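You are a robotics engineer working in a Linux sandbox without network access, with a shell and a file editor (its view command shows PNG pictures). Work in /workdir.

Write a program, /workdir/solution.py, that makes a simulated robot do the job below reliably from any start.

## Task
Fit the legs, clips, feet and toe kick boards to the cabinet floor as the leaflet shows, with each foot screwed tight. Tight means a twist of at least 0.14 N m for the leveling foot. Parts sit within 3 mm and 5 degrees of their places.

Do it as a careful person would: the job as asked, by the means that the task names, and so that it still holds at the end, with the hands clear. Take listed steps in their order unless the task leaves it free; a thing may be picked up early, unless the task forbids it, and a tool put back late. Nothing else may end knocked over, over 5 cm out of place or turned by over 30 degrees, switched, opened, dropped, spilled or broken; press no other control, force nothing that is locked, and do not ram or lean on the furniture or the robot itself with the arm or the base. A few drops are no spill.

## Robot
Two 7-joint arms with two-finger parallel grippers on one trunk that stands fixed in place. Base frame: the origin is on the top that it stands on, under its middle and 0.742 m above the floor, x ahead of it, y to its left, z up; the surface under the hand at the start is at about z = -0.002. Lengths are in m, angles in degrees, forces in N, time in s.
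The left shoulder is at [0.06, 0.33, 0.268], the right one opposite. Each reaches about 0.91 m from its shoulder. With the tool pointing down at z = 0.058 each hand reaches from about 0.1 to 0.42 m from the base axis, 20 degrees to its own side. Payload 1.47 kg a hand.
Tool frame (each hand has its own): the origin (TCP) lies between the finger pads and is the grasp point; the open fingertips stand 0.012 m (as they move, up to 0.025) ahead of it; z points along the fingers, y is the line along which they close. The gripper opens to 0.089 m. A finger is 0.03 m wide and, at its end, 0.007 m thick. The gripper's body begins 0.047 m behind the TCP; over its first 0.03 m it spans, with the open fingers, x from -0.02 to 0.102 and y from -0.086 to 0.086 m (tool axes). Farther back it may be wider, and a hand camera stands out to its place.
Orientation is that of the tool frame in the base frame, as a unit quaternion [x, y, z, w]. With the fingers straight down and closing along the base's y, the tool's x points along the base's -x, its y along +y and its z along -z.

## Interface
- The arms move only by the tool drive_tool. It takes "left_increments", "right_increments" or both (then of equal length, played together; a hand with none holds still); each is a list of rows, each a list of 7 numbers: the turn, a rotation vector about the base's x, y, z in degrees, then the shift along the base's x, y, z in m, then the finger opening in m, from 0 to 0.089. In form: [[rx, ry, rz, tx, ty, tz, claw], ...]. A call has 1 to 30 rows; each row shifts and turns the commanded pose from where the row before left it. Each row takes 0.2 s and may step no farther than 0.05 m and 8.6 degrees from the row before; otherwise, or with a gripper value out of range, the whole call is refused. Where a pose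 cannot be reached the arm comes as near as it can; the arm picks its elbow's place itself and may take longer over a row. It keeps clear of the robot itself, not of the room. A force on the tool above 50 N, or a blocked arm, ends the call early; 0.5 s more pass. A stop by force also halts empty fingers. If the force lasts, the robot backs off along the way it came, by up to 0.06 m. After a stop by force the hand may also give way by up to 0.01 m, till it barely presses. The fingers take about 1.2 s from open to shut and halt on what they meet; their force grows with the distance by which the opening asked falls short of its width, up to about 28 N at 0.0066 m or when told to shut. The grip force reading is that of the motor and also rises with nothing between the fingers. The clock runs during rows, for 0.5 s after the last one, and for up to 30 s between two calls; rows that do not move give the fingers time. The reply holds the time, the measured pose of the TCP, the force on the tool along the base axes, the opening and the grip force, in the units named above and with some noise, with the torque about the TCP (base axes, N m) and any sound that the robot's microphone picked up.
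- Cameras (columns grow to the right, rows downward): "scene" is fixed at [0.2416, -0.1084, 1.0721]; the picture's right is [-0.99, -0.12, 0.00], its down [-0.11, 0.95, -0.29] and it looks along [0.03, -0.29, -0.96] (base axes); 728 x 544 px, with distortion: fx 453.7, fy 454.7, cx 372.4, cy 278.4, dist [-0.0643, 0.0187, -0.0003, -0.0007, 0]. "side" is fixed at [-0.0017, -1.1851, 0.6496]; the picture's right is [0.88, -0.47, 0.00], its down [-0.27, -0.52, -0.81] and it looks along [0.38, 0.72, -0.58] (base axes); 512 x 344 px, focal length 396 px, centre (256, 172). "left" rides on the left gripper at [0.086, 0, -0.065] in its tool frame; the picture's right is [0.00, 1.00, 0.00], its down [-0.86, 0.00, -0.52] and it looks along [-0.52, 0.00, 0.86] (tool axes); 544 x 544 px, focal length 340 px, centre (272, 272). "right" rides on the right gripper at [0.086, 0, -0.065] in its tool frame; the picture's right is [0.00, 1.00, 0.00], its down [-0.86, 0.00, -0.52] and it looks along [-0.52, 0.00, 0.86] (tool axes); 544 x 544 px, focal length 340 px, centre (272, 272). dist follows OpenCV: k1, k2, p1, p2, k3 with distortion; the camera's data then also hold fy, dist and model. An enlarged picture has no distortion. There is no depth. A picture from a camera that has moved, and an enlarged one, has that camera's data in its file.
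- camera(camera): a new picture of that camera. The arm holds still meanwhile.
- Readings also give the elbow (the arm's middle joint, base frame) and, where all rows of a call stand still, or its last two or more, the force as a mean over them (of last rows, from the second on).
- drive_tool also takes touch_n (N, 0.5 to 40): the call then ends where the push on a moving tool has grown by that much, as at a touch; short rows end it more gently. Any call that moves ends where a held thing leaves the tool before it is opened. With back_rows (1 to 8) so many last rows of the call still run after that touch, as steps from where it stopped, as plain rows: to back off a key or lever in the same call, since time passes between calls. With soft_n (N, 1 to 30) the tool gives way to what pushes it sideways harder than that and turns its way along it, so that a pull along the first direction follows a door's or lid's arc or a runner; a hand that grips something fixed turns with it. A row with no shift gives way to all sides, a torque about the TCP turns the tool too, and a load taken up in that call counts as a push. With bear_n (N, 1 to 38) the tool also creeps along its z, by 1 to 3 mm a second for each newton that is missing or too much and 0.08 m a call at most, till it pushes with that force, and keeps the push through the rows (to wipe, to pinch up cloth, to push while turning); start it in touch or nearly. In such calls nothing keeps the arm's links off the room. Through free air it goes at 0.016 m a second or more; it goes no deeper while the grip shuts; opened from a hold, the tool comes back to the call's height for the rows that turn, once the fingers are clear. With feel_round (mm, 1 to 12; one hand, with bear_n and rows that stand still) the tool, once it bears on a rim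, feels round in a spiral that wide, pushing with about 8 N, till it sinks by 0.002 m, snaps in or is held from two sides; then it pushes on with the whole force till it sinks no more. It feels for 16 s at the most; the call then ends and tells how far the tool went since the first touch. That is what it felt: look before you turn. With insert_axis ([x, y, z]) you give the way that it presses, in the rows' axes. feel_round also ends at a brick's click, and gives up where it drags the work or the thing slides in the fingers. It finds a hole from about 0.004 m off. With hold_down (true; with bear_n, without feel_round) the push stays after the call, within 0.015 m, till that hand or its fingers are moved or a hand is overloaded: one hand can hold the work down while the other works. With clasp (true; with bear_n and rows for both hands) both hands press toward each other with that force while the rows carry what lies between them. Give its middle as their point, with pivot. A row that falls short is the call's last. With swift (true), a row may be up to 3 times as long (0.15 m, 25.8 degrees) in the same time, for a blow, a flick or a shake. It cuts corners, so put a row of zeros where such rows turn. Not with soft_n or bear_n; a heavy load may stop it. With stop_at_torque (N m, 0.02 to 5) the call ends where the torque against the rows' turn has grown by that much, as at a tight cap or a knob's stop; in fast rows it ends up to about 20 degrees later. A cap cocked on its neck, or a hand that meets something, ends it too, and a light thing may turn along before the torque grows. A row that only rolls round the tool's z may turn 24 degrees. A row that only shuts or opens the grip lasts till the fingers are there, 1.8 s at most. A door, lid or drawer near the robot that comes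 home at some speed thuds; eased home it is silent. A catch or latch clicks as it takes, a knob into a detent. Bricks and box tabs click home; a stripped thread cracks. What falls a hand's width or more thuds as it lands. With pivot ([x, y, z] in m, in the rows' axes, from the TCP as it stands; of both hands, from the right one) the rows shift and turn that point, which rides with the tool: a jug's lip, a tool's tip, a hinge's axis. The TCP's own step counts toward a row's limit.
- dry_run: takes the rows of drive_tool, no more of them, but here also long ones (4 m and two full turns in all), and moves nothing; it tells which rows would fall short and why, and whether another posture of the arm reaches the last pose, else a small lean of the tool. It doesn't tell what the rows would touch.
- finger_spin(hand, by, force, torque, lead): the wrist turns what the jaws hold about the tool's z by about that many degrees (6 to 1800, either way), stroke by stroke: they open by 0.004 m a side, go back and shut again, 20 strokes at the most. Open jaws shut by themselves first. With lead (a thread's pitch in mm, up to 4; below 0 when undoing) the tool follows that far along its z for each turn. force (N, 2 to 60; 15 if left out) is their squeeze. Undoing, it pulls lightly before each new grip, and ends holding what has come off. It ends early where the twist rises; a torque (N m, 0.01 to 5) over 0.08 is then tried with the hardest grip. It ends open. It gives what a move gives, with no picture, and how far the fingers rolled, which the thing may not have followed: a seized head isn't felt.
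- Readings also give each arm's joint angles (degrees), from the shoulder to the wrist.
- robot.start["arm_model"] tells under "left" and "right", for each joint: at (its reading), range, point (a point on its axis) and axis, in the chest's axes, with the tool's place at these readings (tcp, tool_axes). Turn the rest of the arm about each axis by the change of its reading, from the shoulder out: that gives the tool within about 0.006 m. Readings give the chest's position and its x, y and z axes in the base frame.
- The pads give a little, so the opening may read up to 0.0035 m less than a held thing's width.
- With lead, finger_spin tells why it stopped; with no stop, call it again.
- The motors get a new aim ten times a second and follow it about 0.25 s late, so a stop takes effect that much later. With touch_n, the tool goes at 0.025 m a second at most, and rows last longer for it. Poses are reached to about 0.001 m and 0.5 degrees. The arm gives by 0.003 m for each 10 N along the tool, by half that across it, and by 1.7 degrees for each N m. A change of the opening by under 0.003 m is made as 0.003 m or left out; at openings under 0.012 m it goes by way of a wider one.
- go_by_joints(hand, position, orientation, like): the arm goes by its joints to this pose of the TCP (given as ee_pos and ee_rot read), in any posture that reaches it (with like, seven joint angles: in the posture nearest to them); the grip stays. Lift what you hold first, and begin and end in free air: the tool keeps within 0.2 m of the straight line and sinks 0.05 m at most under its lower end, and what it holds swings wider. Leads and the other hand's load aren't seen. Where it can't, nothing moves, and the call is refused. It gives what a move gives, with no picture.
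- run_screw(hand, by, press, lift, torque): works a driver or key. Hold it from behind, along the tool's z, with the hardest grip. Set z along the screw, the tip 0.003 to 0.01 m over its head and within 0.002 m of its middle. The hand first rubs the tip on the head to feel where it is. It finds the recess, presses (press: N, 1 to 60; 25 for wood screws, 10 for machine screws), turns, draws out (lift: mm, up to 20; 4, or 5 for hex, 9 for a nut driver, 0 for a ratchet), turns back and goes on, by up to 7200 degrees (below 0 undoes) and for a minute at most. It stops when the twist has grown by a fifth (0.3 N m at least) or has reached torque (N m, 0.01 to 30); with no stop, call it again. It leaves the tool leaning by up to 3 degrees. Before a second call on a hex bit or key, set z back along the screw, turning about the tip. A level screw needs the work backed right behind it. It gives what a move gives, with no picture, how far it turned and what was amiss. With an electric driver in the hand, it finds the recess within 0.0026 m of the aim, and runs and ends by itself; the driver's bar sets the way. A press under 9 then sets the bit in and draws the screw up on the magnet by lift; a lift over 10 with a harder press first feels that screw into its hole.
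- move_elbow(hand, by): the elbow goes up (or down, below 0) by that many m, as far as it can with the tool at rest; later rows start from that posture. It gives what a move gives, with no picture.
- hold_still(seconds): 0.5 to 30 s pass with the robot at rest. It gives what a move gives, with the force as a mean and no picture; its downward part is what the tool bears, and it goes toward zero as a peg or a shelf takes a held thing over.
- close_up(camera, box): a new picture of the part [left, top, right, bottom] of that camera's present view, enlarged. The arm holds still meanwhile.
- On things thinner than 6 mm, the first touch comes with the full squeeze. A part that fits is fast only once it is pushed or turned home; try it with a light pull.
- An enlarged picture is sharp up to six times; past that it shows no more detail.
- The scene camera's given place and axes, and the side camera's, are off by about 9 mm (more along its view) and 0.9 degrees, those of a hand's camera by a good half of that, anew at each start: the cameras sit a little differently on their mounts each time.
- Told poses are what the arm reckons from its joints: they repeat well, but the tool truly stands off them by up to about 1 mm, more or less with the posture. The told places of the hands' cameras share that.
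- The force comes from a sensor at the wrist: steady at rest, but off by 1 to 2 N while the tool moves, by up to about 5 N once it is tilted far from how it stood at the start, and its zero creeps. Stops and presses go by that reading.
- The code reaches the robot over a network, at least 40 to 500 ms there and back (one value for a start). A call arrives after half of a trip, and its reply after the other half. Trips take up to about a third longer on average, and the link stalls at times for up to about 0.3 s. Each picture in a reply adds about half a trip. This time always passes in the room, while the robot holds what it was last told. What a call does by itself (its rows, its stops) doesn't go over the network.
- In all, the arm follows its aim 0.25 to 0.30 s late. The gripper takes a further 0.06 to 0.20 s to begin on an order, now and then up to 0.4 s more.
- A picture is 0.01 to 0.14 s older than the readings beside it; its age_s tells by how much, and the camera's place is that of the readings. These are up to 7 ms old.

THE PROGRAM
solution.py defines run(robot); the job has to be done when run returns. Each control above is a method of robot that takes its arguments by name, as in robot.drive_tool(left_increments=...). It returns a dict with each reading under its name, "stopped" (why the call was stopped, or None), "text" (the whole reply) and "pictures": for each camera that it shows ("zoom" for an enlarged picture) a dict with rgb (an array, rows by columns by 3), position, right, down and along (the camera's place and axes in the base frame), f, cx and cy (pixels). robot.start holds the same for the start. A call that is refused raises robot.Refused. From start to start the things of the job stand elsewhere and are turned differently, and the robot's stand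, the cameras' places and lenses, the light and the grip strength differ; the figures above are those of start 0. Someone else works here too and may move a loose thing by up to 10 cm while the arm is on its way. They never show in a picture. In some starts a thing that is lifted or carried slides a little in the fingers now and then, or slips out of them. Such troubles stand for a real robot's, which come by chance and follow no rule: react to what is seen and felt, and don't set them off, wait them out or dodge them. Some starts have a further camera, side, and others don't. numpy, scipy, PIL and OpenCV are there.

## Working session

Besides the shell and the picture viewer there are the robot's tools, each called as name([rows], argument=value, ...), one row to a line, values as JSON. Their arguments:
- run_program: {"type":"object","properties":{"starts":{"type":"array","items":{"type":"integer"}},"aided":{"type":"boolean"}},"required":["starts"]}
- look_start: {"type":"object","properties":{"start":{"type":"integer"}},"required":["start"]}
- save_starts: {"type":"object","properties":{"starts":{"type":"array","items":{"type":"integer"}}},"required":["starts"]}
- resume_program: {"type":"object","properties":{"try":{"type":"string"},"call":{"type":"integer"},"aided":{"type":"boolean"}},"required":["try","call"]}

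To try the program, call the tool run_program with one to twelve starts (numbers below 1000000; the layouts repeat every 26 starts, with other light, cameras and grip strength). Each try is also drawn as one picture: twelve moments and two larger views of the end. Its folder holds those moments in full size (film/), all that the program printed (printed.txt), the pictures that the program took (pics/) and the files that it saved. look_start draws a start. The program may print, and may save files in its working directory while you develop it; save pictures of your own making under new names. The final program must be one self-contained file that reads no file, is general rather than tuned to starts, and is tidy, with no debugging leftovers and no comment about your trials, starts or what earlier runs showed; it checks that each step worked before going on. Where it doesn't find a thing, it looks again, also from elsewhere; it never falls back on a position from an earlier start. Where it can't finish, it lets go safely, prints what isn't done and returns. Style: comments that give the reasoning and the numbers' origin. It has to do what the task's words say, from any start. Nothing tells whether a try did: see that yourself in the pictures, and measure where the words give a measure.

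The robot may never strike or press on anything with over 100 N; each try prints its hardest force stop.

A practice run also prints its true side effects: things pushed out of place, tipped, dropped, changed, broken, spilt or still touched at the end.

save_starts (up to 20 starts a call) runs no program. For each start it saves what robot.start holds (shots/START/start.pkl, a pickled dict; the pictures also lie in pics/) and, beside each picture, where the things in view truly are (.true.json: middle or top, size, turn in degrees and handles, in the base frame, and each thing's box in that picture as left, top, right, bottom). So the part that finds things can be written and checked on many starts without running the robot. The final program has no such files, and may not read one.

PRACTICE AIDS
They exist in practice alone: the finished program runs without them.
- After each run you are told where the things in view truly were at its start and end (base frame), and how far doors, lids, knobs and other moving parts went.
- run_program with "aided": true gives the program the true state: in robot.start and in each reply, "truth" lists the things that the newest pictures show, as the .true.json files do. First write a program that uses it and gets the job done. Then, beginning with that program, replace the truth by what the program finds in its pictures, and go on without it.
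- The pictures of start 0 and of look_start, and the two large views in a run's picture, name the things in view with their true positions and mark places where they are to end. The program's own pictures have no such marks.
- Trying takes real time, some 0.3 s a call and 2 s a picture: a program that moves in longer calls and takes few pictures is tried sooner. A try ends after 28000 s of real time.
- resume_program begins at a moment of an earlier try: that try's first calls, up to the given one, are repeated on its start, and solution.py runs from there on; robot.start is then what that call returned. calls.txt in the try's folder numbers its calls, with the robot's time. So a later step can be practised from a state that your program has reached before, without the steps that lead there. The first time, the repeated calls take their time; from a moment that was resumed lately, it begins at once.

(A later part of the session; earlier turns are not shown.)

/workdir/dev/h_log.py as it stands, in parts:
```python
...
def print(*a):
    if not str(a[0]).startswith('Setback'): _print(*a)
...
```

run_program(starts=[404,405,406,407,408,409,410,411,412,413])

```text
start 404: the program ran to its end; ended at 1489 s after 667 calls; force stops 0; side effects: none; picture: runs/062_start404/film.png
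truly, at the start (base frame, m): cabinet floor middle [0.352, -0.035, 0.01], turned -88.0 degrees; cabinet leg middle [0.049, 0.124, 0.033], turned 10.0 degrees; toe kick clip middle [0.131, -0.418, -0.003], turned -78.0 degrees; cabinet leg middle [0.344, 0.304, 0.033], turned 158.0 degrees; toe kick clip middle [0.317, -0.422, -0.003], turned 81.0 degrees; cabinet leg middle [0.411, 0.332, 0.033], turned 21.0 degrees; toe kick clip middle [0.251, -0.504, -0.003], turned 158.0 degrees; cabinet leg middle [0.127, 0.164, 0.033], turned 86.0 degrees; toe kick clip middle [0.441, -0.516, -0.003], turned 159.0 degrees; toe kick board middle [0.33, 0.14, 0.04], turned -174.0 degrees; toe kick board middle [0.274, -0.218, 0.04], turned 4.0 degrees; leveling foot middle [0.131, -0.153, 0.008], turned -48.0 degrees; leveling foot middle [0.287, -0.322, 0.013], turned -92.0 degrees; leveling foot middle [0.385, -0.285, 0.005], turned 70.0 degrees; leveling foot middle [0.408, -0.435, 0.008], turned -63.0 degrees; leaflet middle [0.607, -0.281, 0.123], turned -85.0 degrees
truly, at the end (base frame, m): cabinet floor middle [0.353, -0.035, 0.01], turned -88.0 degrees; cabinet leg middle [0.304, -0.127, 0.054], turned 92.0 degrees; toe kick clip middle [0.287, 0.053, 0.036], turned -88.0 degrees; cabinet leg middle [0.298, 0.053, 0.054], turned -178.0 degrees; toe kick clip middle [0.293, -0.127, 0.036], turned -88.0 degrees; cabinet leg middle [0.402, 0.057, 0.054], turned -88.0 degrees; toe kick clip middle [0.419, -0.122, 0.036], turned 92.0 degrees; cabinet leg middle [0.408, -0.123, 0.054], turned 2.0 degrees; toe kick clip middle [0.412, 0.058, 0.036], turned 92.0 degrees; toe kick board middle [0.259, -0.037, 0.053], turned -88.0 degrees; toe kick board middle [0.448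, -0.03, 0.053], turned 92.0 degrees; leveling foot middle [0.408, -0.123, 0.093], turned 173.0 degrees; leveling foot middle [0.402, 0.057, 0.093], turned 10.0 degrees; leveling foot middle [0.298, 0.053, 0.093], turned -91.0 degrees; leveling foot middle [0.304, -0.127, 0.093], turned 115.0 degrees; short brown tile middle [0.186, 0.604, -0.005], turned -90.0 degrees
Setback: a foot is not where it was.
All parts are fitted.

start 405: the program ran to its end; ended at 1271 s after 699 calls; force stops 0; side effects: none; picture: runs/062_start405/film.png
truly, at the start (base frame, m): cabinet floor middle [0.288, -0.338, 0.018], turned -8.0 degrees; cabinet leg middle [0.07, -0.164, 0.041], turned -49.0 degrees; toe kick clip middle [0.116, -0.702, 0.005], turned -34.0 degrees; cabinet leg middle [0.32, -0.04, 0.041], turned 83.0 degrees; toe kick clip middle [0.37, -0.841, 0.005], turned -22.0 degrees; cabinet leg middle [0.313, 0.083, 0.041], turned 94.0 degrees; toe kick clip middle [0.395, -0.753, 0.005], turned 2.0 degrees; cabinet leg middle [0.374, -0.073, 0.041], turned -170.0 degrees; toe kick clip middle [0.058, -0.781, 0.005], turned -107.0 degrees; toe kick board middle [0.243, -0.046, 0.043], turned 84.0 degrees; toe kick board middle [0.233, -0.503, 0.043], turned 173.0 degrees; leveling foot middle [0.01, -0.529, 0.016], turned -167.0 degrees; leveling foot middle [0.256, -0.822, 0.016], turned 48.0 degrees; leveling foot middle [0.336, -0.643, 0.021], turned -90.0 degrees; leveling foot middle [0.408, -0.644, 0.021], turned -90.0 degrees; leaflet middle [0.582, -0.172, 0.131], turned 86.0 degrees
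truly, at the end (base frame, m): cabinet floor middle [0.313, -0.344, 0.018], turned -8.0 degrees; cabinet leg middle [0.216, -0.383, 0.062], turned 172.0 degrees; toe kick clip middle [0.411, -0.295, 0.044], turned 171.0 degrees; cabinet leg middle [0.395, -0.408, 0.062], turned -98.0 degrees; toe kick clip middle [0.233, -0.269, 0.044], turned 170.0 degrees; cabinet leg middle [0.409, -0.305, 0.062], turned -100.0 degrees; toe kick clip middle [0.215, -0.393, 0.044], turned -8.0 degrees; cabinet leg middle [0.231, -0.279, 0.062], turned -100.0 degrees; toe kick clip middle [0.393, -0.419, 0.044], turned -8.0 degrees; toe kick board middle [0.326, -0.251, 0.061], turned 172.0 degrees; toe kick board middle [0.299, -0.437, 0.061], turned -8.0 degrees; leveling foot middle [0.216, -0.383, 0.101], turned 178.0 degrees; leveling foot middle [0.395, -0.408, 0.101], turned -146.0 degrees; leveling foot middle [0.409, -0.305, 0.101], turned -92.0 degrees; leveling foot middle [0.231, -0.279, 0.101], turned -92.0 degrees; foot holder middle [0.3, -0.643, 0.011], turned -90.0 degrees
All parts are fitted.

start 406: the program ran to its end; ended at 1236 s after 613 calls; force stops 0; side effects: none; picture: runs/062_start406/film.png
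truly, at the start (base frame, m): cabinet floor middle [0.298, -0.001, 0.015], turned -93.0 degrees; cabinet leg middle [0.27, 0.265, 0.038], turned -164.0 degrees; toe kick clip middle [0.093, -0.423, 0.002], turned -84.0 degrees; cabinet leg middle [0.279, 0.41, 0.038], turned 17.0 degrees; toe kick clip middle [0.24, -0.346, 0.002], turned 91.0 degrees; cabinet leg middle [0.126, 0.25, 0.038], turned 102.0 degrees; toe kick clip middle [0.231, -0.44, 0.002], turned 159.0 degrees; cabinet leg middle [0.373, 0.295, 0.038], turned 25.0 degrees; toe kick clip middle [0.351, -0.373, 0.002], turned 34.0 degrees; toe kick board middle [0.331, 0.184, 0.045], turned -178.0 degrees; toe kick board middle [0.094, 0.044, 0.04], turned -93.0 degrees; leveling foot middle [0.081, -0.227, 0.013], turned 115.0 degrees; leveling foot middle [0.388, -0.458, 0.013], turned -8.0 degrees; leveling foot middle [0.33, -0.283, 0.018], turned -96.0 degrees; leveling foot middle [0.402, -0.29, 0.018], turned -96.0 degrees; leaflet middle [0.549, -0.279, 0.128], turned -93.0 degrees
truly, at the end (base frame, m): cabinet floor middle [0.298, -0.002, 0.015], turned -94.0 degrees; cabinet leg middle [0.252, 0.09, 0.059], turned 177.0 degrees; toe kick clip middle [0.241, 0.091, 0.042], turned -93.0 degrees; cabinet leg middle [0.344, -0.095, 0.059], turned 85.0 degrees; toe kick clip middle [0.23, -0.089, 0.041], turned -93.0 degrees; cabinet leg middle [0.24, -0.089, 0.059], turned -4.0 degrees; toe kick clip middle [0.354, -0.096, 0.042], turned 85.0 degrees; cabinet leg middle [0.355, 0.084, 0.059], turned -5.0 degrees; toe kick clip middle [0.366, 0.084, 0.042], turned 85.0 degrees; toe kick board middle [0.205, 0.003, 0.058], turned -94.0 degrees; toe kick board middle [0.392, -0.009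, 0.058], turned 87.0 degrees; leveling foot middle [0.355, 0.084, 0.098], turned -135.0 degrees; leveling foot middle [0.252, 0.09, 0.098], turned -3.0 degrees; leveling foot middle [0.344, -0.095, 0.098], turned -92.0 degrees; leveling foot middle [0.24, -0.089, 0.098], turned -93.0 degrees; short brown tile middle [0.244, 0.681, 0.0], turned -97.0 degrees
All parts are fitted.

start 407: the program ran to its end; ended at 1305 s after 657 calls; force stops 0; side effects: none; picture: runs/062_start407/film.png
truly, at the start (base frame, m): cabinet floor middle [0.297, -0.338, 0.018], turned -5.0 degrees; cabinet leg middle [0.216, -0.046, 0.041], turned 12.0 degrees; toe kick clip middle [0.446, -0.765, 0.006], turned -12.0 degrees; cabinet leg middle [0.198, -0.16, 0.041], turned -104.0 degrees; toe kick clip middle [0.276, -0.78, 0.006], turned 81.0 degrees; cabinet leg middle [0.318, -0.027, 0.041], turned -140.0 degrees; toe kick clip middle [0.368, -0.716, 0.006], turned 7.0 degrees; cabinet leg middle [0.415, -0.063, 0.041], turned -74.0 degrees; toe kick clip middle [0.294, -0.703, 0.006], turned 174.0 degrees; toe kick board middle [0.294, 0.096, 0.044], turned -26.0 degrees; toe kick board middle [0.318, -0.538, 0.049], turned -4.0 degrees; leveling foot middle [0.159, -0.726, 0.016], turned 16.0 degrees; leveling foot middle [0.074, -0.657, 0.016], turned -131.0 degrees; leveling foot middle [0.439, -0.653, 0.013], turned 74.0 degrees; leveling foot middle [0.057, -0.462, 0.016], turned -170.0 degrees; leaflet middle [0.559, -0.106, 0.131], turned 93.0 degrees
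truly, at the end (base frame, m): cabinet floor middle [0.312, -0.339, 0.018], turned -6.0 degrees; cabinet leg middle [0.228, -0.278, 0.062], turned -97.0 degrees; toe kick clip middle [0.395, -0.41, 0.045], turned -7.0 degrees; cabinet leg middle [0.217, -0.382, 0.062], turned 174.0 degrees; toe kick clip middle [0.229, -0.268, 0.045], turned 173.0 degrees; cabinet leg middle [0.407, -0.296, 0.062], turned -6.0 degrees; toe kick clip middle [0.408, -0.286, 0.045], turned 174.0 degrees; cabinet leg middle [0.397, -0.4, 0.062], turned -7.0 degrees; toe kick clip middle [0.216, -0.392, 0.045], turned -6.0 degrees; toe kick board middle [0.321, -0.245, 0.062], turned 174.0 degrees; toe kick board middle [0.302, -0.432, 0.062], turned -6.0 degrees; leveling foot middle [0.407, -0.296, 0.101], turned -84.0 degrees; leveling foot middle [0.217, -0.382, 0.101], turned -141.0 degrees; leveling foot middle [0.228, -0.278, 0.101], turned -7.0 degrees; leveling foot middle [0.397, -0.4, 0.101], turned -93.0 degrees
All parts are fitted.

start 408: the program ran to its end; ended at 1301 s after 627 calls; force stops 0; side effects: none; picture: runs/062_start408/film.png
truly, at the start (base frame, m): cabinet floor middle [0.302, 0.002, 0.019], turned -83.0 degrees; cabinet leg middle [0.172, 0.347, 0.042], turned -51.0 degrees; toe kick clip middle [0.274, -0.447, 0.007], turned 17.0 degrees; cabinet leg middle [0.31, 0.321, 0.042], turned 92.0 degrees; toe kick clip middle [0.337, -0.395, 0.007], turned 5.0 degrees; cabinet leg middle [0.414, 0.275, 0.042], turned 96.0 degrees; toe kick clip middle [0.398, -0.476, 0.007], turned 159.0 degrees; cabinet leg middle [0.21, 0.294, 0.042], turned 81.0 degrees; toe kick clip middle [0.147, -0.439, 0.007], turned -111.0 degrees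; toe kick board middle [0.278, 0.194, 0.05], turned -172.0 degrees; toe kick board middle [0.363, -0.181, 0.05], turned 11.0 degrees; leveling foot middle [0.197, -0.326, 0.017], turned -16.0 degrees; leveling foot middle [0.425, -0.264, 0.014], turned -2.0 degrees; leveling foot middle [0.139, -0.105, 0.017], turned -114.0 degrees; leveling foot middle [0.463, -0.388, 0.017], turned -36.0 degrees; leaflet middle [0.621, -0.231, 0.132], turned -84.0 degrees
truly, at the end (base frame, m): cabinet floor middle [0.3, 0.0, 0.019], turned -83.0 degrees; cabinet leg middle [0.362, -0.083, 0.063], turned -174.0 degrees; toe kick clip middle [0.372, -0.082, 0.046], turned 96.0 degrees; cabinet leg middle [0.258, -0.095, 0.063], turned -174.0 degrees; toe kick clip middle [0.227, 0.083, 0.046], turned -85.0 degrees; cabinet leg middle [0.341, 0.096, 0.063], turned 96.0 degrees; toe kick clip middle [0.352, 0.097, 0.046], turned 96.0 degrees; cabinet leg middle [0.238, 0.084, 0.063], turned -174.0 degrees; toe kick clip middle [0.248, -0.096, 0.046], turned -85.0 degrees; toe kick board middle [0.206, -0.011, 0.063], turned -83.0 degrees; toe kick board middle [0.394, 0.012, 0.063], turned 96.0 degrees; leveling foot middle [0.258, -0.095, 0.102], turned -14.0 degrees; leveling foot middle [0.238, 0.084, 0.102], turned -176.0 degrees; leveling foot middle [0.362, -0.083, 0.102], turned -68.0 degrees; leveling foot middle [0.341, 0.096, 0.102], turned 156.0 degrees; short brown tile middle [0.166, 0.648, 0.005], turned -88.0 degrees
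Setback: a foot is not where it was.
All parts are fitted.

start 409: the program ran to its end; ended at 1406 s after 691 calls; force stops 0; side effects: none; picture: runs/062_start409/film.png
truly, at the start (base frame, m): cabinet floor middle [0.249, -0.262, 0.01], turned -96.0 degrees; cabinet leg middle [0.253, 0.04, 0.033], turned -25.0 degrees; toe kick clip middle [0.102, -0.672, -0.002], turned 19.0 degrees; cabinet leg middle [0.093, -0.222, 0.033], turned 129.0 degrees; toe kick clip middle [0.18, -0.644, -0.002], turned -2.0 degrees; cabinet leg middle [0.095, -0.165, 0.033], turned -27.0 degrees; toe kick clip middle [0.317, -0.657, -0.002], turned 99.0 degrees; cabinet leg middle [0.272, 0.131, 0.033], turned -39.0 degrees; toe kick clip middle [0.19, -0.727, -0.002], turned -98.0 degrees; toe kick board middle [0.394, 0.045, 0.036], turned -96.0 degrees; toe kick board middle [0.042, -0.462, 0.036], turned 169.0 degrees; leveling foot middle [0.004, -0.65, 0.008], turned -135.0 degrees; leveling foot middle [0.015, -0.554, 0.008], turned -174.0 degrees; leveling foot middle [0.243, -0.636, 0.008], turned 85.0 degrees; leveling foot middle [0.337, -0.564, 0.013], turned -91.0 degrees; leaflet middle [0.524, -0.073, 0.124], turned 84.0 degrees
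truly, at the end (base frame, m): cabinet floor middle [0.283, -0.242, 0.01], turned -96.0 degrees; cabinet leg middle [0.242, -0.147, 0.054], turned -7.0 degrees; toe kick clip middle [0.232, -0.145, 0.037], turned -97.0 degrees; cabinet leg middle [0.346, -0.158, 0.054], turned -96.0 degrees; toe kick clip middle [0.211, -0.324, 0.037], turned -97.0 degrees; cabinet leg middle [0.222, -0.325, 0.054], turned -7.0 degrees; toe kick clip middle [0.356, -0.159, 0.037], turned 84.0 degrees; cabinet leg middle [0.326, -0.337, 0.054], turned -6.0 degrees; toe kick clip middle [0.336, -0.338, 0.037], turned 84.0 degrees; toe kick board middle [0.377, -0.252, 0.054], turned 83.0 degrees; toe kick board middle [0.19, -0.232, 0.054], turned -96.0 degrees; leveling foot middle [0.346, -0.158, 0.094], turned 33.0 degrees; leveling foot middle [0.242, -0.147, 0.094], turned 95.0 degrees; leveling foot middle [0.222, -0.325, 0.094], turned -13.0 degrees; leveling foot middle [0.326, -0.337, 0.094], turned -86.0 degrees; foot holder middle [0.229, -0.563, 0.004], turned -91.0 degrees
Setback: the right arm has no clear way.
Setback: a foot slipped out of the fingers.
All parts are fitted.

start 410: the program ran to its end; ended at 1530 s after 751 calls; force stops 0; side effects: none; picture: runs/062_start410/film.png
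truly, at the start (base frame, m): cabinet floor middle [0.33, -0.058, 0.011], turned -91.0 degrees; cabinet leg middle [0.124, 0.198, 0.034], turned 84.0 degrees; toe kick clip middle [0.147, -0.451, -0.002], turned -128.0 degrees; cabinet leg middle [0.165, 0.135, 0.034], turned -150.0 degrees; toe kick clip middle [0.244, -0.433, -0.002], turned 16.0 degrees; cabinet leg middle [0.41, 0.327, 0.034], turned 92.0 degrees; toe kick clip middle [0.087, -0.076, -0.002], turned -99.0 degrees; cabinet leg middle [0.288, 0.372, 0.034], turned 174.0 degrees; toe kick clip middle [0.399, -0.501, -0.002], turned 20.0 degrees; toe kick board middle [0.3, 0.196, 0.041], turned 175.0 degrees; toe kick board middle [0.255, -0.239, 0.041], turned -7.0 degrees; leveling foot middle [0.018, -0.222, 0.009], turned 19.0 degrees; leveling foot middle [0.231, -0.526, 0.009], turned 122.0 degrees; leveling foot middle [0.346, -0.416, 0.009], turned 158.0 degrees; leveling foot middle [0.337, -0.294, 0.013], turned 2.0 degrees; leaflet middle [0.555, -0.316, 0.124], turned -91.0 degrees
truly, at the end (base frame, m): cabinet floor middle [0.33, -0.057, 0.011], turned -91.0 degrees; cabinet leg middle [0.381, -0.148, 0.055], turned -2.0 degrees; toe kick clip middle [0.391, -0.149, 0.037], turned 88.0 degrees; cabinet leg middle [0.279, 0.033, 0.055], turned -90.0 degrees; toe kick clip middle [0.269, 0.034, 0.037], turned -91.0 degrees; cabinet leg middle [0.276, -0.147, 0.055], turned -1.0 degrees; toe kick clip middle [0.266, -0.146, 0.037], turned -90.0 degrees; cabinet leg middle [0.383, 0.032, 0.055], turned -93.0 degrees; toe kick clip middle [0.394, 0.032, 0.037], turned 87.0 degrees; toe kick board middle [0.425, -0.06, 0.054], turned 89.0 degrees; toe kick board middle [0.236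, -0.057, 0.054], turned -91.0 degrees; leveling foot middle [0.381, -0.148, 0.094], turned 87.0 degrees; leveling foot middle [0.383, 0.032, 0.094], turned 176.0 degrees; leveling foot middle [0.276, -0.147, 0.094], turned -102.0 degrees; leveling foot middle [0.279, 0.033, 0.094], turned -103.0 degrees; short brown tile middle [0.201, 0.613, -0.004], turned -94.0 degrees
Setback: a leg slipped out of the fingers.
Setback: a foot is not where it was.
Setback: a foot is not where it was.
All parts are fitted.

start 411: the program ran to its end; ended at 1427 s after 735 calls; force stops 0; side effects: none; picture: runs/062_start411/film.png
truly, at the start (base frame, m): cabinet floor middle [0.277, -0.322, 0.015], turned -7.0 degrees; cabinet leg middle [0.042, -0.224, 0.038], turned 176.0 degrees; toe kick clip middle [0.097, -0.796, 0.003], turned -23.0 degrees; cabinet leg middle [0.277, -0.089, 0.038], turned -31.0 degrees; toe kick clip middle [0.189, -0.776, 0.003], turned -14.0 degrees; cabinet leg middle [0.097, -0.082, 0.038], turned -97.0 degrees; toe kick clip middle [0.305, -0.798, 0.003], turned 27.0 degrees; cabinet leg middle [0.346, -0.072, 0.038], turned 34.0 degrees; toe kick clip middle [0.386, -0.758, 0.003], turned -4.0 degrees; toe kick board middle [0.236, 0.059, 0.041], turned 32.0 degrees; toe kick board middle [0.296, -0.527, 0.046], turned -6.0 degrees; leveling foot middle [0.046, -0.497, 0.013], turned -153.0 degrees; leveling foot middle [0.212, -0.617, 0.01], turned -119.0 degrees; leveling foot middle [0.099, -0.577, 0.013], turned -53.0 degrees; leveling foot middle [0.385, -0.622, 0.01], turned -7.0 degrees; leaflet middle [0.564, -0.169, 0.128], turned 88.0 degrees
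truly, at the end (base frame, m): cabinet floor middle [0.313, -0.342, 0.015], turned -7.0 degrees; cabinet leg middle [0.396, -0.405, 0.059], turned -8.0 degrees; toe kick clip middle [0.41, -0.291, 0.042], turned 172.0 degrees; cabinet leg middle [0.217, -0.383, 0.059], turned -8.0 degrees; toe kick clip middle [0.231, -0.269, 0.042], turned 172.0 degrees; cabinet leg middle [0.23, -0.279, 0.059], turned -9.0 degrees; toe kick clip middle [0.394, -0.416, 0.042], turned -8.0 degrees; cabinet leg middle [0.409, -0.302, 0.059], turned 81.0 degrees; toe kick clip middle [0.216, -0.393, 0.042], turned -8.0 degrees; toe kick board middle [0.324, -0.249, 0.059], turned 173.0 degrees; toe kick board middle [0.3, -0.435, 0.059], turned -7.0 degrees; leveling foot middle [0.396, -0.405, 0.098], turned -91.0 degrees; leveling foot middle [0.409, -0.302, 0.098], turned 170.0 degrees; leveling foot middle [0.217, -0.383, 0.098], turned -65.0 degrees; leveling foot middle [0.23, -0.279, 0.098], turned 171.0 degrees; foot holder middle [0.293, -0.659, 0.009], turned -92.0 degrees
All parts are fitted.

start 412: the program ran to its end; ended at 1310 s after 596 calls; force stops 0; side effects: none; picture: runs/062_start412/film.png
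truly, at the start (base frame, m): cabinet floor middle [0.274, -0.116, 0.01], turned -165.0 degrees; cabinet leg middle [0.254, 0.224, 0.033], turned -99.0 degrees; toe kick clip middle [0.113, -0.468, -0.002], turned -147.0 degrees; cabinet leg middle [0.454, 0.018, 0.033], turned -40.0 degrees; toe kick clip middle [0.352, -0.49, -0.002], turned 43.0 degrees; cabinet leg middle [0.322, 0.21, 0.033], turned 116.0 degrees; toe kick clip middle [0.371, -0.591, -0.002], turned -67.0 degrees; cabinet leg middle [0.072, -0.083, 0.033], turned 82.0 degrees; toe kick clip middle [0.26, -0.498, -0.002], turned 22.0 degrees; toe kick board middle [0.321, 0.088, 0.041], turned -174.0 degrees; toe kick board middle [0.368, -0.291, 0.041], turned 0.0 degrees; leveling foot middle [0.184, -0.405, 0.008], turned 168.0 degrees; leveling foot middle [0.286, -0.585, 0.008], turned 24.0 degrees; leveling foot middle [0.476, -0.492, 0.008], turned -34.0 degrees; leveling foot middle [0.476, -0.373, 0.013], turned -80.0 degrees; leaflet middle [0.583, 0.098, 0.123], turned 95.0 degrees
truly, at the end (base frame, m): cabinet floor middle [0.274, -0.115, 0.01], turned -165.0 degrees; cabinet leg middle [0.174, -0.088, 0.054], turned -75.0 degrees; toe kick clip middle [0.203, -0.198, 0.037], turned 14.0 degrees; cabinet leg middle [0.201, -0.188, 0.054], turned -166.0 degrees; toe kick clip middle [0.345, -0.032, 0.037], turned -165.0 degrees; cabinet leg middle [0.348, -0.042, 0.054], turned 105.0 degrees; toe kick clip middle [0.171, -0.078, 0.037], turned -165.0 degrees; cabinet leg middle [0.375, -0.142, 0.054], turned -166.0 degrees; toe kick clip middle [0.377, -0.152, 0.037], turned 14.0 degrees; toe kick board middle [0.25, -0.026, 0.054], turned -165.0 degrees; toe kick board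 middle [0.297, -0.206, 0.054], turned 15.0 degrees; leveling foot middle [0.375, -0.142, 0.093], turned -94.0 degrees; leveling foot middle [0.201, -0.188, 0.093], turned 125.0 degrees; leveling foot middle [0.348, -0.042, 0.093], turned -128.0 degrees; leveling foot middle [0.174, -0.088, 0.093], turned 111.0 degrees
All parts are fitted.

start 413: the program ran to its end; ended at 1210 s after 632 calls; force stops 0; side effects: none; picture: runs/062_start413/film.png
truly, at the start (base frame, m): cabinet floor middle [0.302, -0.267, 0.018], turned -97.0 degrees; cabinet leg middle [0.139, -0.055, 0.041], turned 38.0 degrees; toe kick clip middle [0.052, -0.677, 0.006], turned 59.0 degrees; cabinet leg middle [0.128, -0.152, 0.041], turned -114.0 degrees; toe kick clip middle [0.147, -0.617, 0.006], turned 75.0 degrees; cabinet leg middle [0.255, 0.011, 0.041], turned 178.0 degrees; toe kick clip middle [0.346, -0.714, 0.006], turned -7.0 degrees; cabinet leg middle [0.34, -0.005, 0.041], turned 41.0 degrees; toe kick clip middle [0.246, -0.63, 0.006], turned 59.0 degrees; toe kick board middle [0.313, -0.082, 0.049], turned 166.0 degrees; toe kick board middle [0.217, -0.464, 0.049], turned -6.0 degrees; leveling foot middle [0.101, -0.53, 0.021], turned -97.0 degrees; leveling foot middle [0.017, -0.584, 0.016], turned 110.0 degrees; leveling foot middle [0.361, -0.624, 0.02], turned 174.0 degrees; leveling foot middle [0.278, -0.73, 0.016], turned 95.0 degrees; leaflet middle [0.567, -0.089, 0.131], turned 84.0 degrees
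truly, at the end (base frame, m): cabinet floor middle [0.31, -0.265, 0.018], turned -97.0 degrees; cabinet leg middle [0.269, -0.17, 0.062], turned 82.0 degrees; toe kick clip middle [0.259, -0.168, 0.045], turned -98.0 degrees; cabinet leg middle [0.248, -0.348, 0.062], turned 172.0 degrees; toe kick clip middle [0.362, -0.362, 0.045], turned 83.0 degrees; cabinet leg middle [0.351, -0.361, 0.062], turned 173.0 degrees; toe kick clip middle [0.384, -0.183, 0.045], turned 82.0 degrees; cabinet leg middle [0.373, -0.182, 0.062], turned 83.0 degrees; toe kick clip middle [0.237, -0.347, 0.045], turned -98.0 degrees; toe kick board middle [0.217, -0.254, 0.062], turned -97.0 degrees; toe kick board middle [0.405, -0.276, 0.062], turned 83.0 degrees; leveling foot middle [0.269, -0.17, 0.101], turned 17.0 degrees; leveling foot middle [0.351, -0.361, 0.101], turned -82.0 degrees; leveling foot middle [0.373, -0.182, 0.101], turned -62.0 degrees; leveling foot middle [0.248, -0.348, 0.101], turned 83.0 degrees; foot holder middle [0.262, -0.558, 0.012], turned -96.0 degrees
All parts are fitted.
```

```bash
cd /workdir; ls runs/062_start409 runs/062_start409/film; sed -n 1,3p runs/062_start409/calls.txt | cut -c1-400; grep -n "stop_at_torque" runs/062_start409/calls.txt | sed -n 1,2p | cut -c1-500
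```

```text
runs/062_start409:
calls.txt
film
film.png
pics
printed.txt
solution.py

runs/062_start409/film:
00_0s.png
01_37s.png
02_86s.png
03_129s.png
04_217s.png
05_304s.png
06_495s.png
07_678s.png
08_847s.png
09_991s.png
10_1224s.png
11_1406s.png
1 2.6 s go_by_joints
2 3.8 s hold_still
3 6.1 s go_by_joints
```

View /workdir/runs/062_start409/film.png

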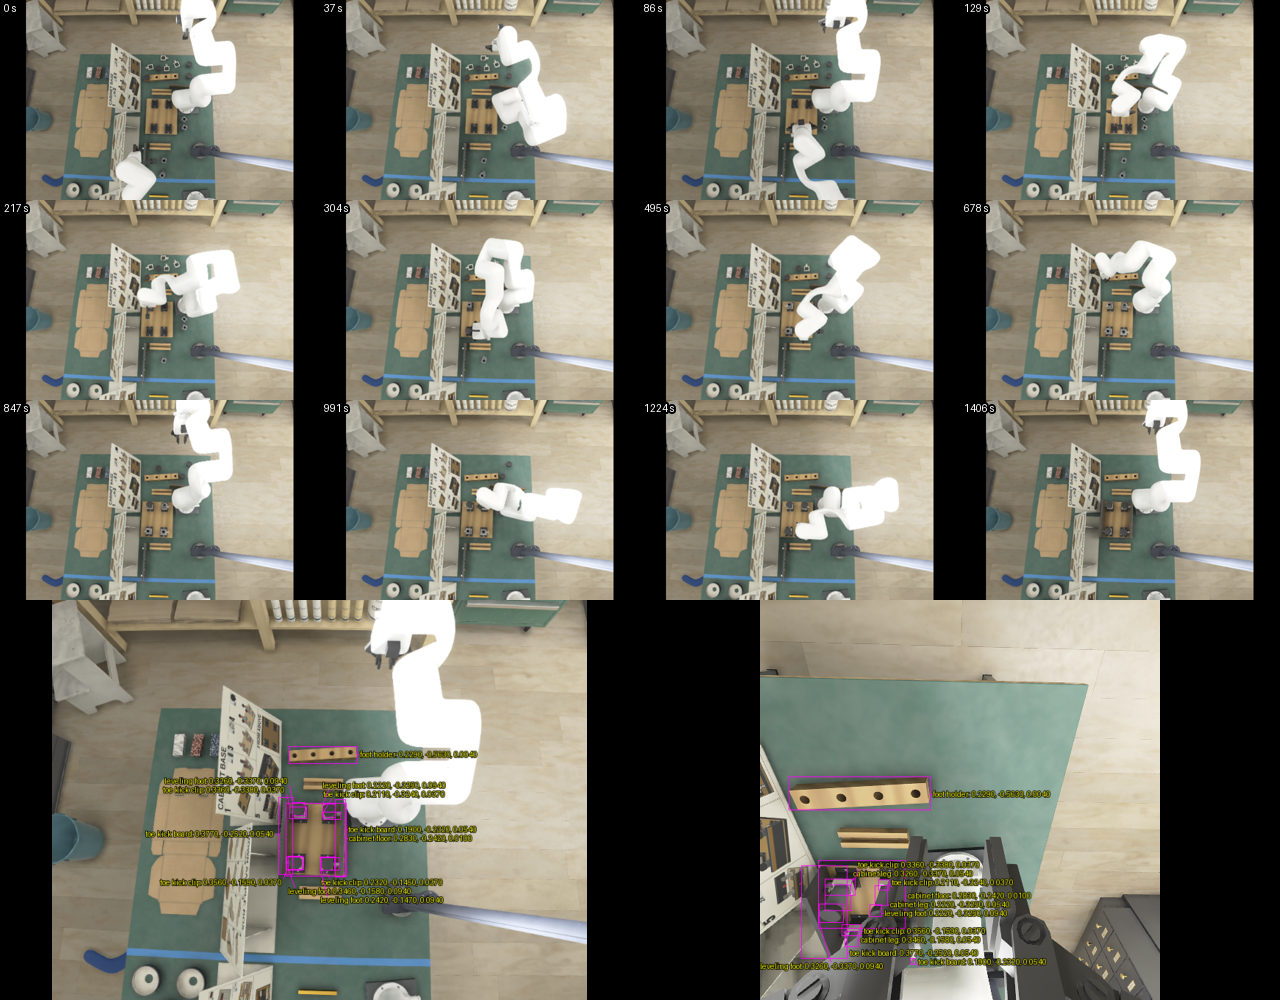

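```bash
cd /workdir && cat > /tmp/chk.py <<'EOF'
import numpy as np
# true end poses from the reply: floor; legs; clips; boards; feet (mm, yaw)
D={
404:("353 -35 10 -88","304 -127 54 92,298 53 54 -178,402 57 54 -88,408 -123 54 2","287 53 36 -88,293 -127 36 -88,419 -122 36 92,412 58 36 92","259 -37 53 -88,448 -30 53 92","408 -123 93,402 57 93,298 53 93,304 -127 93"),
405:("313 -344 18 -8","216 -383 62 172,395 -408 62 -98,409 -305 62 -100,231 -279 62 -100","411 -295 44 171,233 -269 44 170,215 -393 44 -8,393 -419 44 -8","326 -251 61 172,299 -437 61 -8","216 -383 101,395 -408 101,409 -305 101,231 -279 101"),
406:("298 -2 15 -94","252 90 59 177,344 -95 59 85,240 -89 59 -4,355 84 59 -5","241 91 42 -93,230 -89 41 -93,354 -96 42 85,366 84 42 85","205 3 58 -94,392 -9 58 87","355 84 98,252 90 98,344 -95 98,240 -89 98"),
407:("312 -339 18 -6","228 -278 62 -97,217 -382 62 174,407 -296 62 -6,397 -400 62 -7","395 -410 45 -7,229 -268 45 173,408 -286 45 174,216 -392 45 -6","321 -245 62 174,302 -432 62 -6","407 -296 101,217 -382 101,228 -278 101,397 -400 101"),
408:("300 0 19 -83","362 -83 63 -174,258 -95 63 -174,341 96 63 96,238 84 63 -174","372 -82 46 96,227 83 46 -85,352 97 46 96,248 -96 46 -85","206 -11 63 -83,394 12 63 96","258 -95 102,238 84 102,362 -83 102,341 96 102"),
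409:("283 -242 10 -96","242 -147 54 -7,346 -158 54 -96,222 -325 54 -7,326 -337 54 -6","232 -145 37 -97,211 -324 37 -97,356 -159 37 84,336 -338 37 84","377 -252 54 83,190 -232 54 -96","346 -158 94,242 -147 94,222 -325 94,326 -337 94"),
410:("330 -57 11 -91","381 -148 55 -2,279 33 55 -90,276 -147 55 -1,383 32 55 -93","391 -149 37 88,269 34 37 -91,266 -146 37 -90,394 32 37 87","425 -60 54 89,236 -57 54 -91","381 -148 94,383 32 94,276 -147 94,279 33 94"),
411:("313 -342 15 -7","396 -405 59 -8,217 -383 59 -8,230 -279 59 -9,409 -302 59 81","410 -291 42 172,231 -269 42 172,394 -416 42 -8,216 -393 42 -8","324 -249 59 173,300 -435 59 -7","396 -405 98,409 -302 98,217 -383 98,230 -279 98"),
412:("274 -115 10 -165","174 -88 54 -75,201 -188 54 -166,348 -42 54 105,375 -142 54 -166","203 -198 37 14,345 -32 37 -165,171 -78 37 -165,377 -152 37 14","250 -26 54 -165,297 -206 54 15","375 -142 93,201 -188 93,348 -42 93,174 -88 93"),
413:("310 -265 18 -97","269 -170 62 82,248 -348 62 172,351 -361 62 173,373 -182 62 83","259 -168 45 -98,362 -362 45 83,384 -183 45 82,237 -347 45 -98","217 -254 62 -97,405 -276 62 83","269 -170 101,351 -361 101,373 -182 101,248 -348 101")}
S={'leg':(90,52.3,44,90),'clip':(90,62.65,26.5,180),'board':(0,94,43.5,360),'foot':(90,52.3,83.3,0)}
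for n,d in D.items():
    f=np.array(d[0].split(),float); a=np.radians(f[3]); R=np.array([[np.cos(a),-np.sin(a),0],[np.sin(a),np.cos(a),0],[0,0,1]]); o=[]
    for (k,s),row in zip(S.items(),d[1:]):
        E=[];Y=[0];Q=set()
        for t in row.split(','):
            t=np.array(t.split(),float); p=(t[:3]-f[:3])@R; E.append(np.linalg.norm(abs(p)-s[:3])); Q.add((p[0]>0 and k!='board',p[1]>0))
            if s[3]: Y.append(abs((t[3]-f[3]-180*(p[1]>0)+s[3]/2)%s[3]-s[3]/2))
        o.append('%s x%d %.1fmm %ddeg'%(k,len(Q),max(E),max(Y)))
    print(n,*o,sep=' | ')
EOF
python3 /tmp/chk.py; cmp solution.py runs/062_start409/solution.py && echo "solution.py is the file that ran"; ls runs/062_start410/pics/*.png | tail -4
python3 - <<'EOF'
import glob,cv2,numpy as np,os
im=[]
for n in range(404,414):
    f=sorted(glob.glob(f'/workdir/runs/062_start{n}/pics/*.png'),key=lambda s:int(os.path.basename(s).split('_')[0]))[-2]
    a=cv2.resize(cv2.imread(f)[10:410,72:472],(340,340)); cv2.putText(a,str(n),(5,22),0,.7,(0,255,255),2); im.append(a)
cv2.imwrite('/workdir/v/end062.jpg',np.vstack([np.hstack(im[:5]),np.hstack(im[5:])]))
EOF
```

```text
404 | leg x4 0.4mm 0deg | clip x4 1.1mm 0deg | board x2 2.1mm 0deg | foot x4 0.5mm 0deg
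405 | leg x4 0.7mm 2deg | clip x4 0.8mm 2deg | board x2 1.0mm 0deg | foot x4 0.8mm 0deg
406 | leg x4 1.5mm 1deg | clip x4 1.8mm 1deg | board x2 1.8mm 1deg | foot x4 1.5mm 0deg
407 | leg x4 1.0mm 1deg | clip x4 0.9mm 1deg | board x2 1.1mm 0deg | foot x4 1.1mm 0deg
408 | leg x4 1.4mm 1deg | clip x4 1.4mm 2deg | board x2 1.0mm 1deg | foot x4 1.4mm 0deg
409 | leg x4 1.6mm 1deg | clip x4 2.2mm 1deg | board x2 0.7mm 1deg | foot x4 1.8mm 0deg
410 | leg x4 0.9mm 2deg | clip x4 1.0mm 2deg | board x2 1.8mm 0deg | foot x4 1.0mm 0deg
411 | leg x4 1.0mm 2deg | clip x4 1.2mm 1deg | board x2 1.7mm 0deg | foot x4 1.0mm 0deg
412 | leg x4 1.0mm 1deg | clip x4 1.0mm 1deg | board x2 1.9mm 0deg | foot x4 1.1mm 0deg
413 | leg x4 0.9mm 1deg | clip x4 1.0mm 1deg | board x2 1.8mm 0deg | foot x4 0.9mm 0deg
solution.py is the file that ran
runs/062_start410/pics/800_right.png
runs/062_start410/pics/803_right.png
runs/062_start410/pics/806_right.png
runs/062_start410/pics/809_right.png
```

View /workdir/v/end062.jpg

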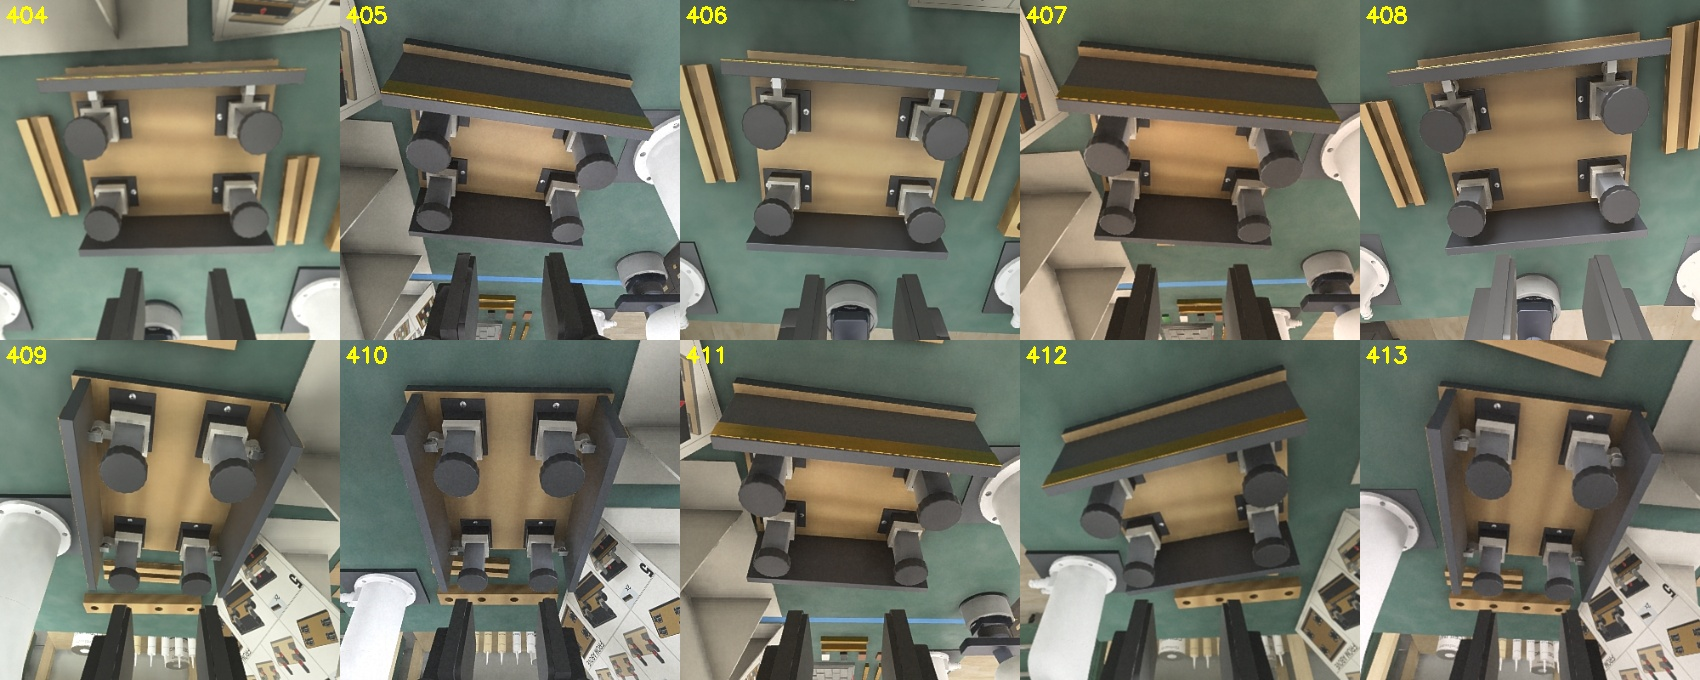

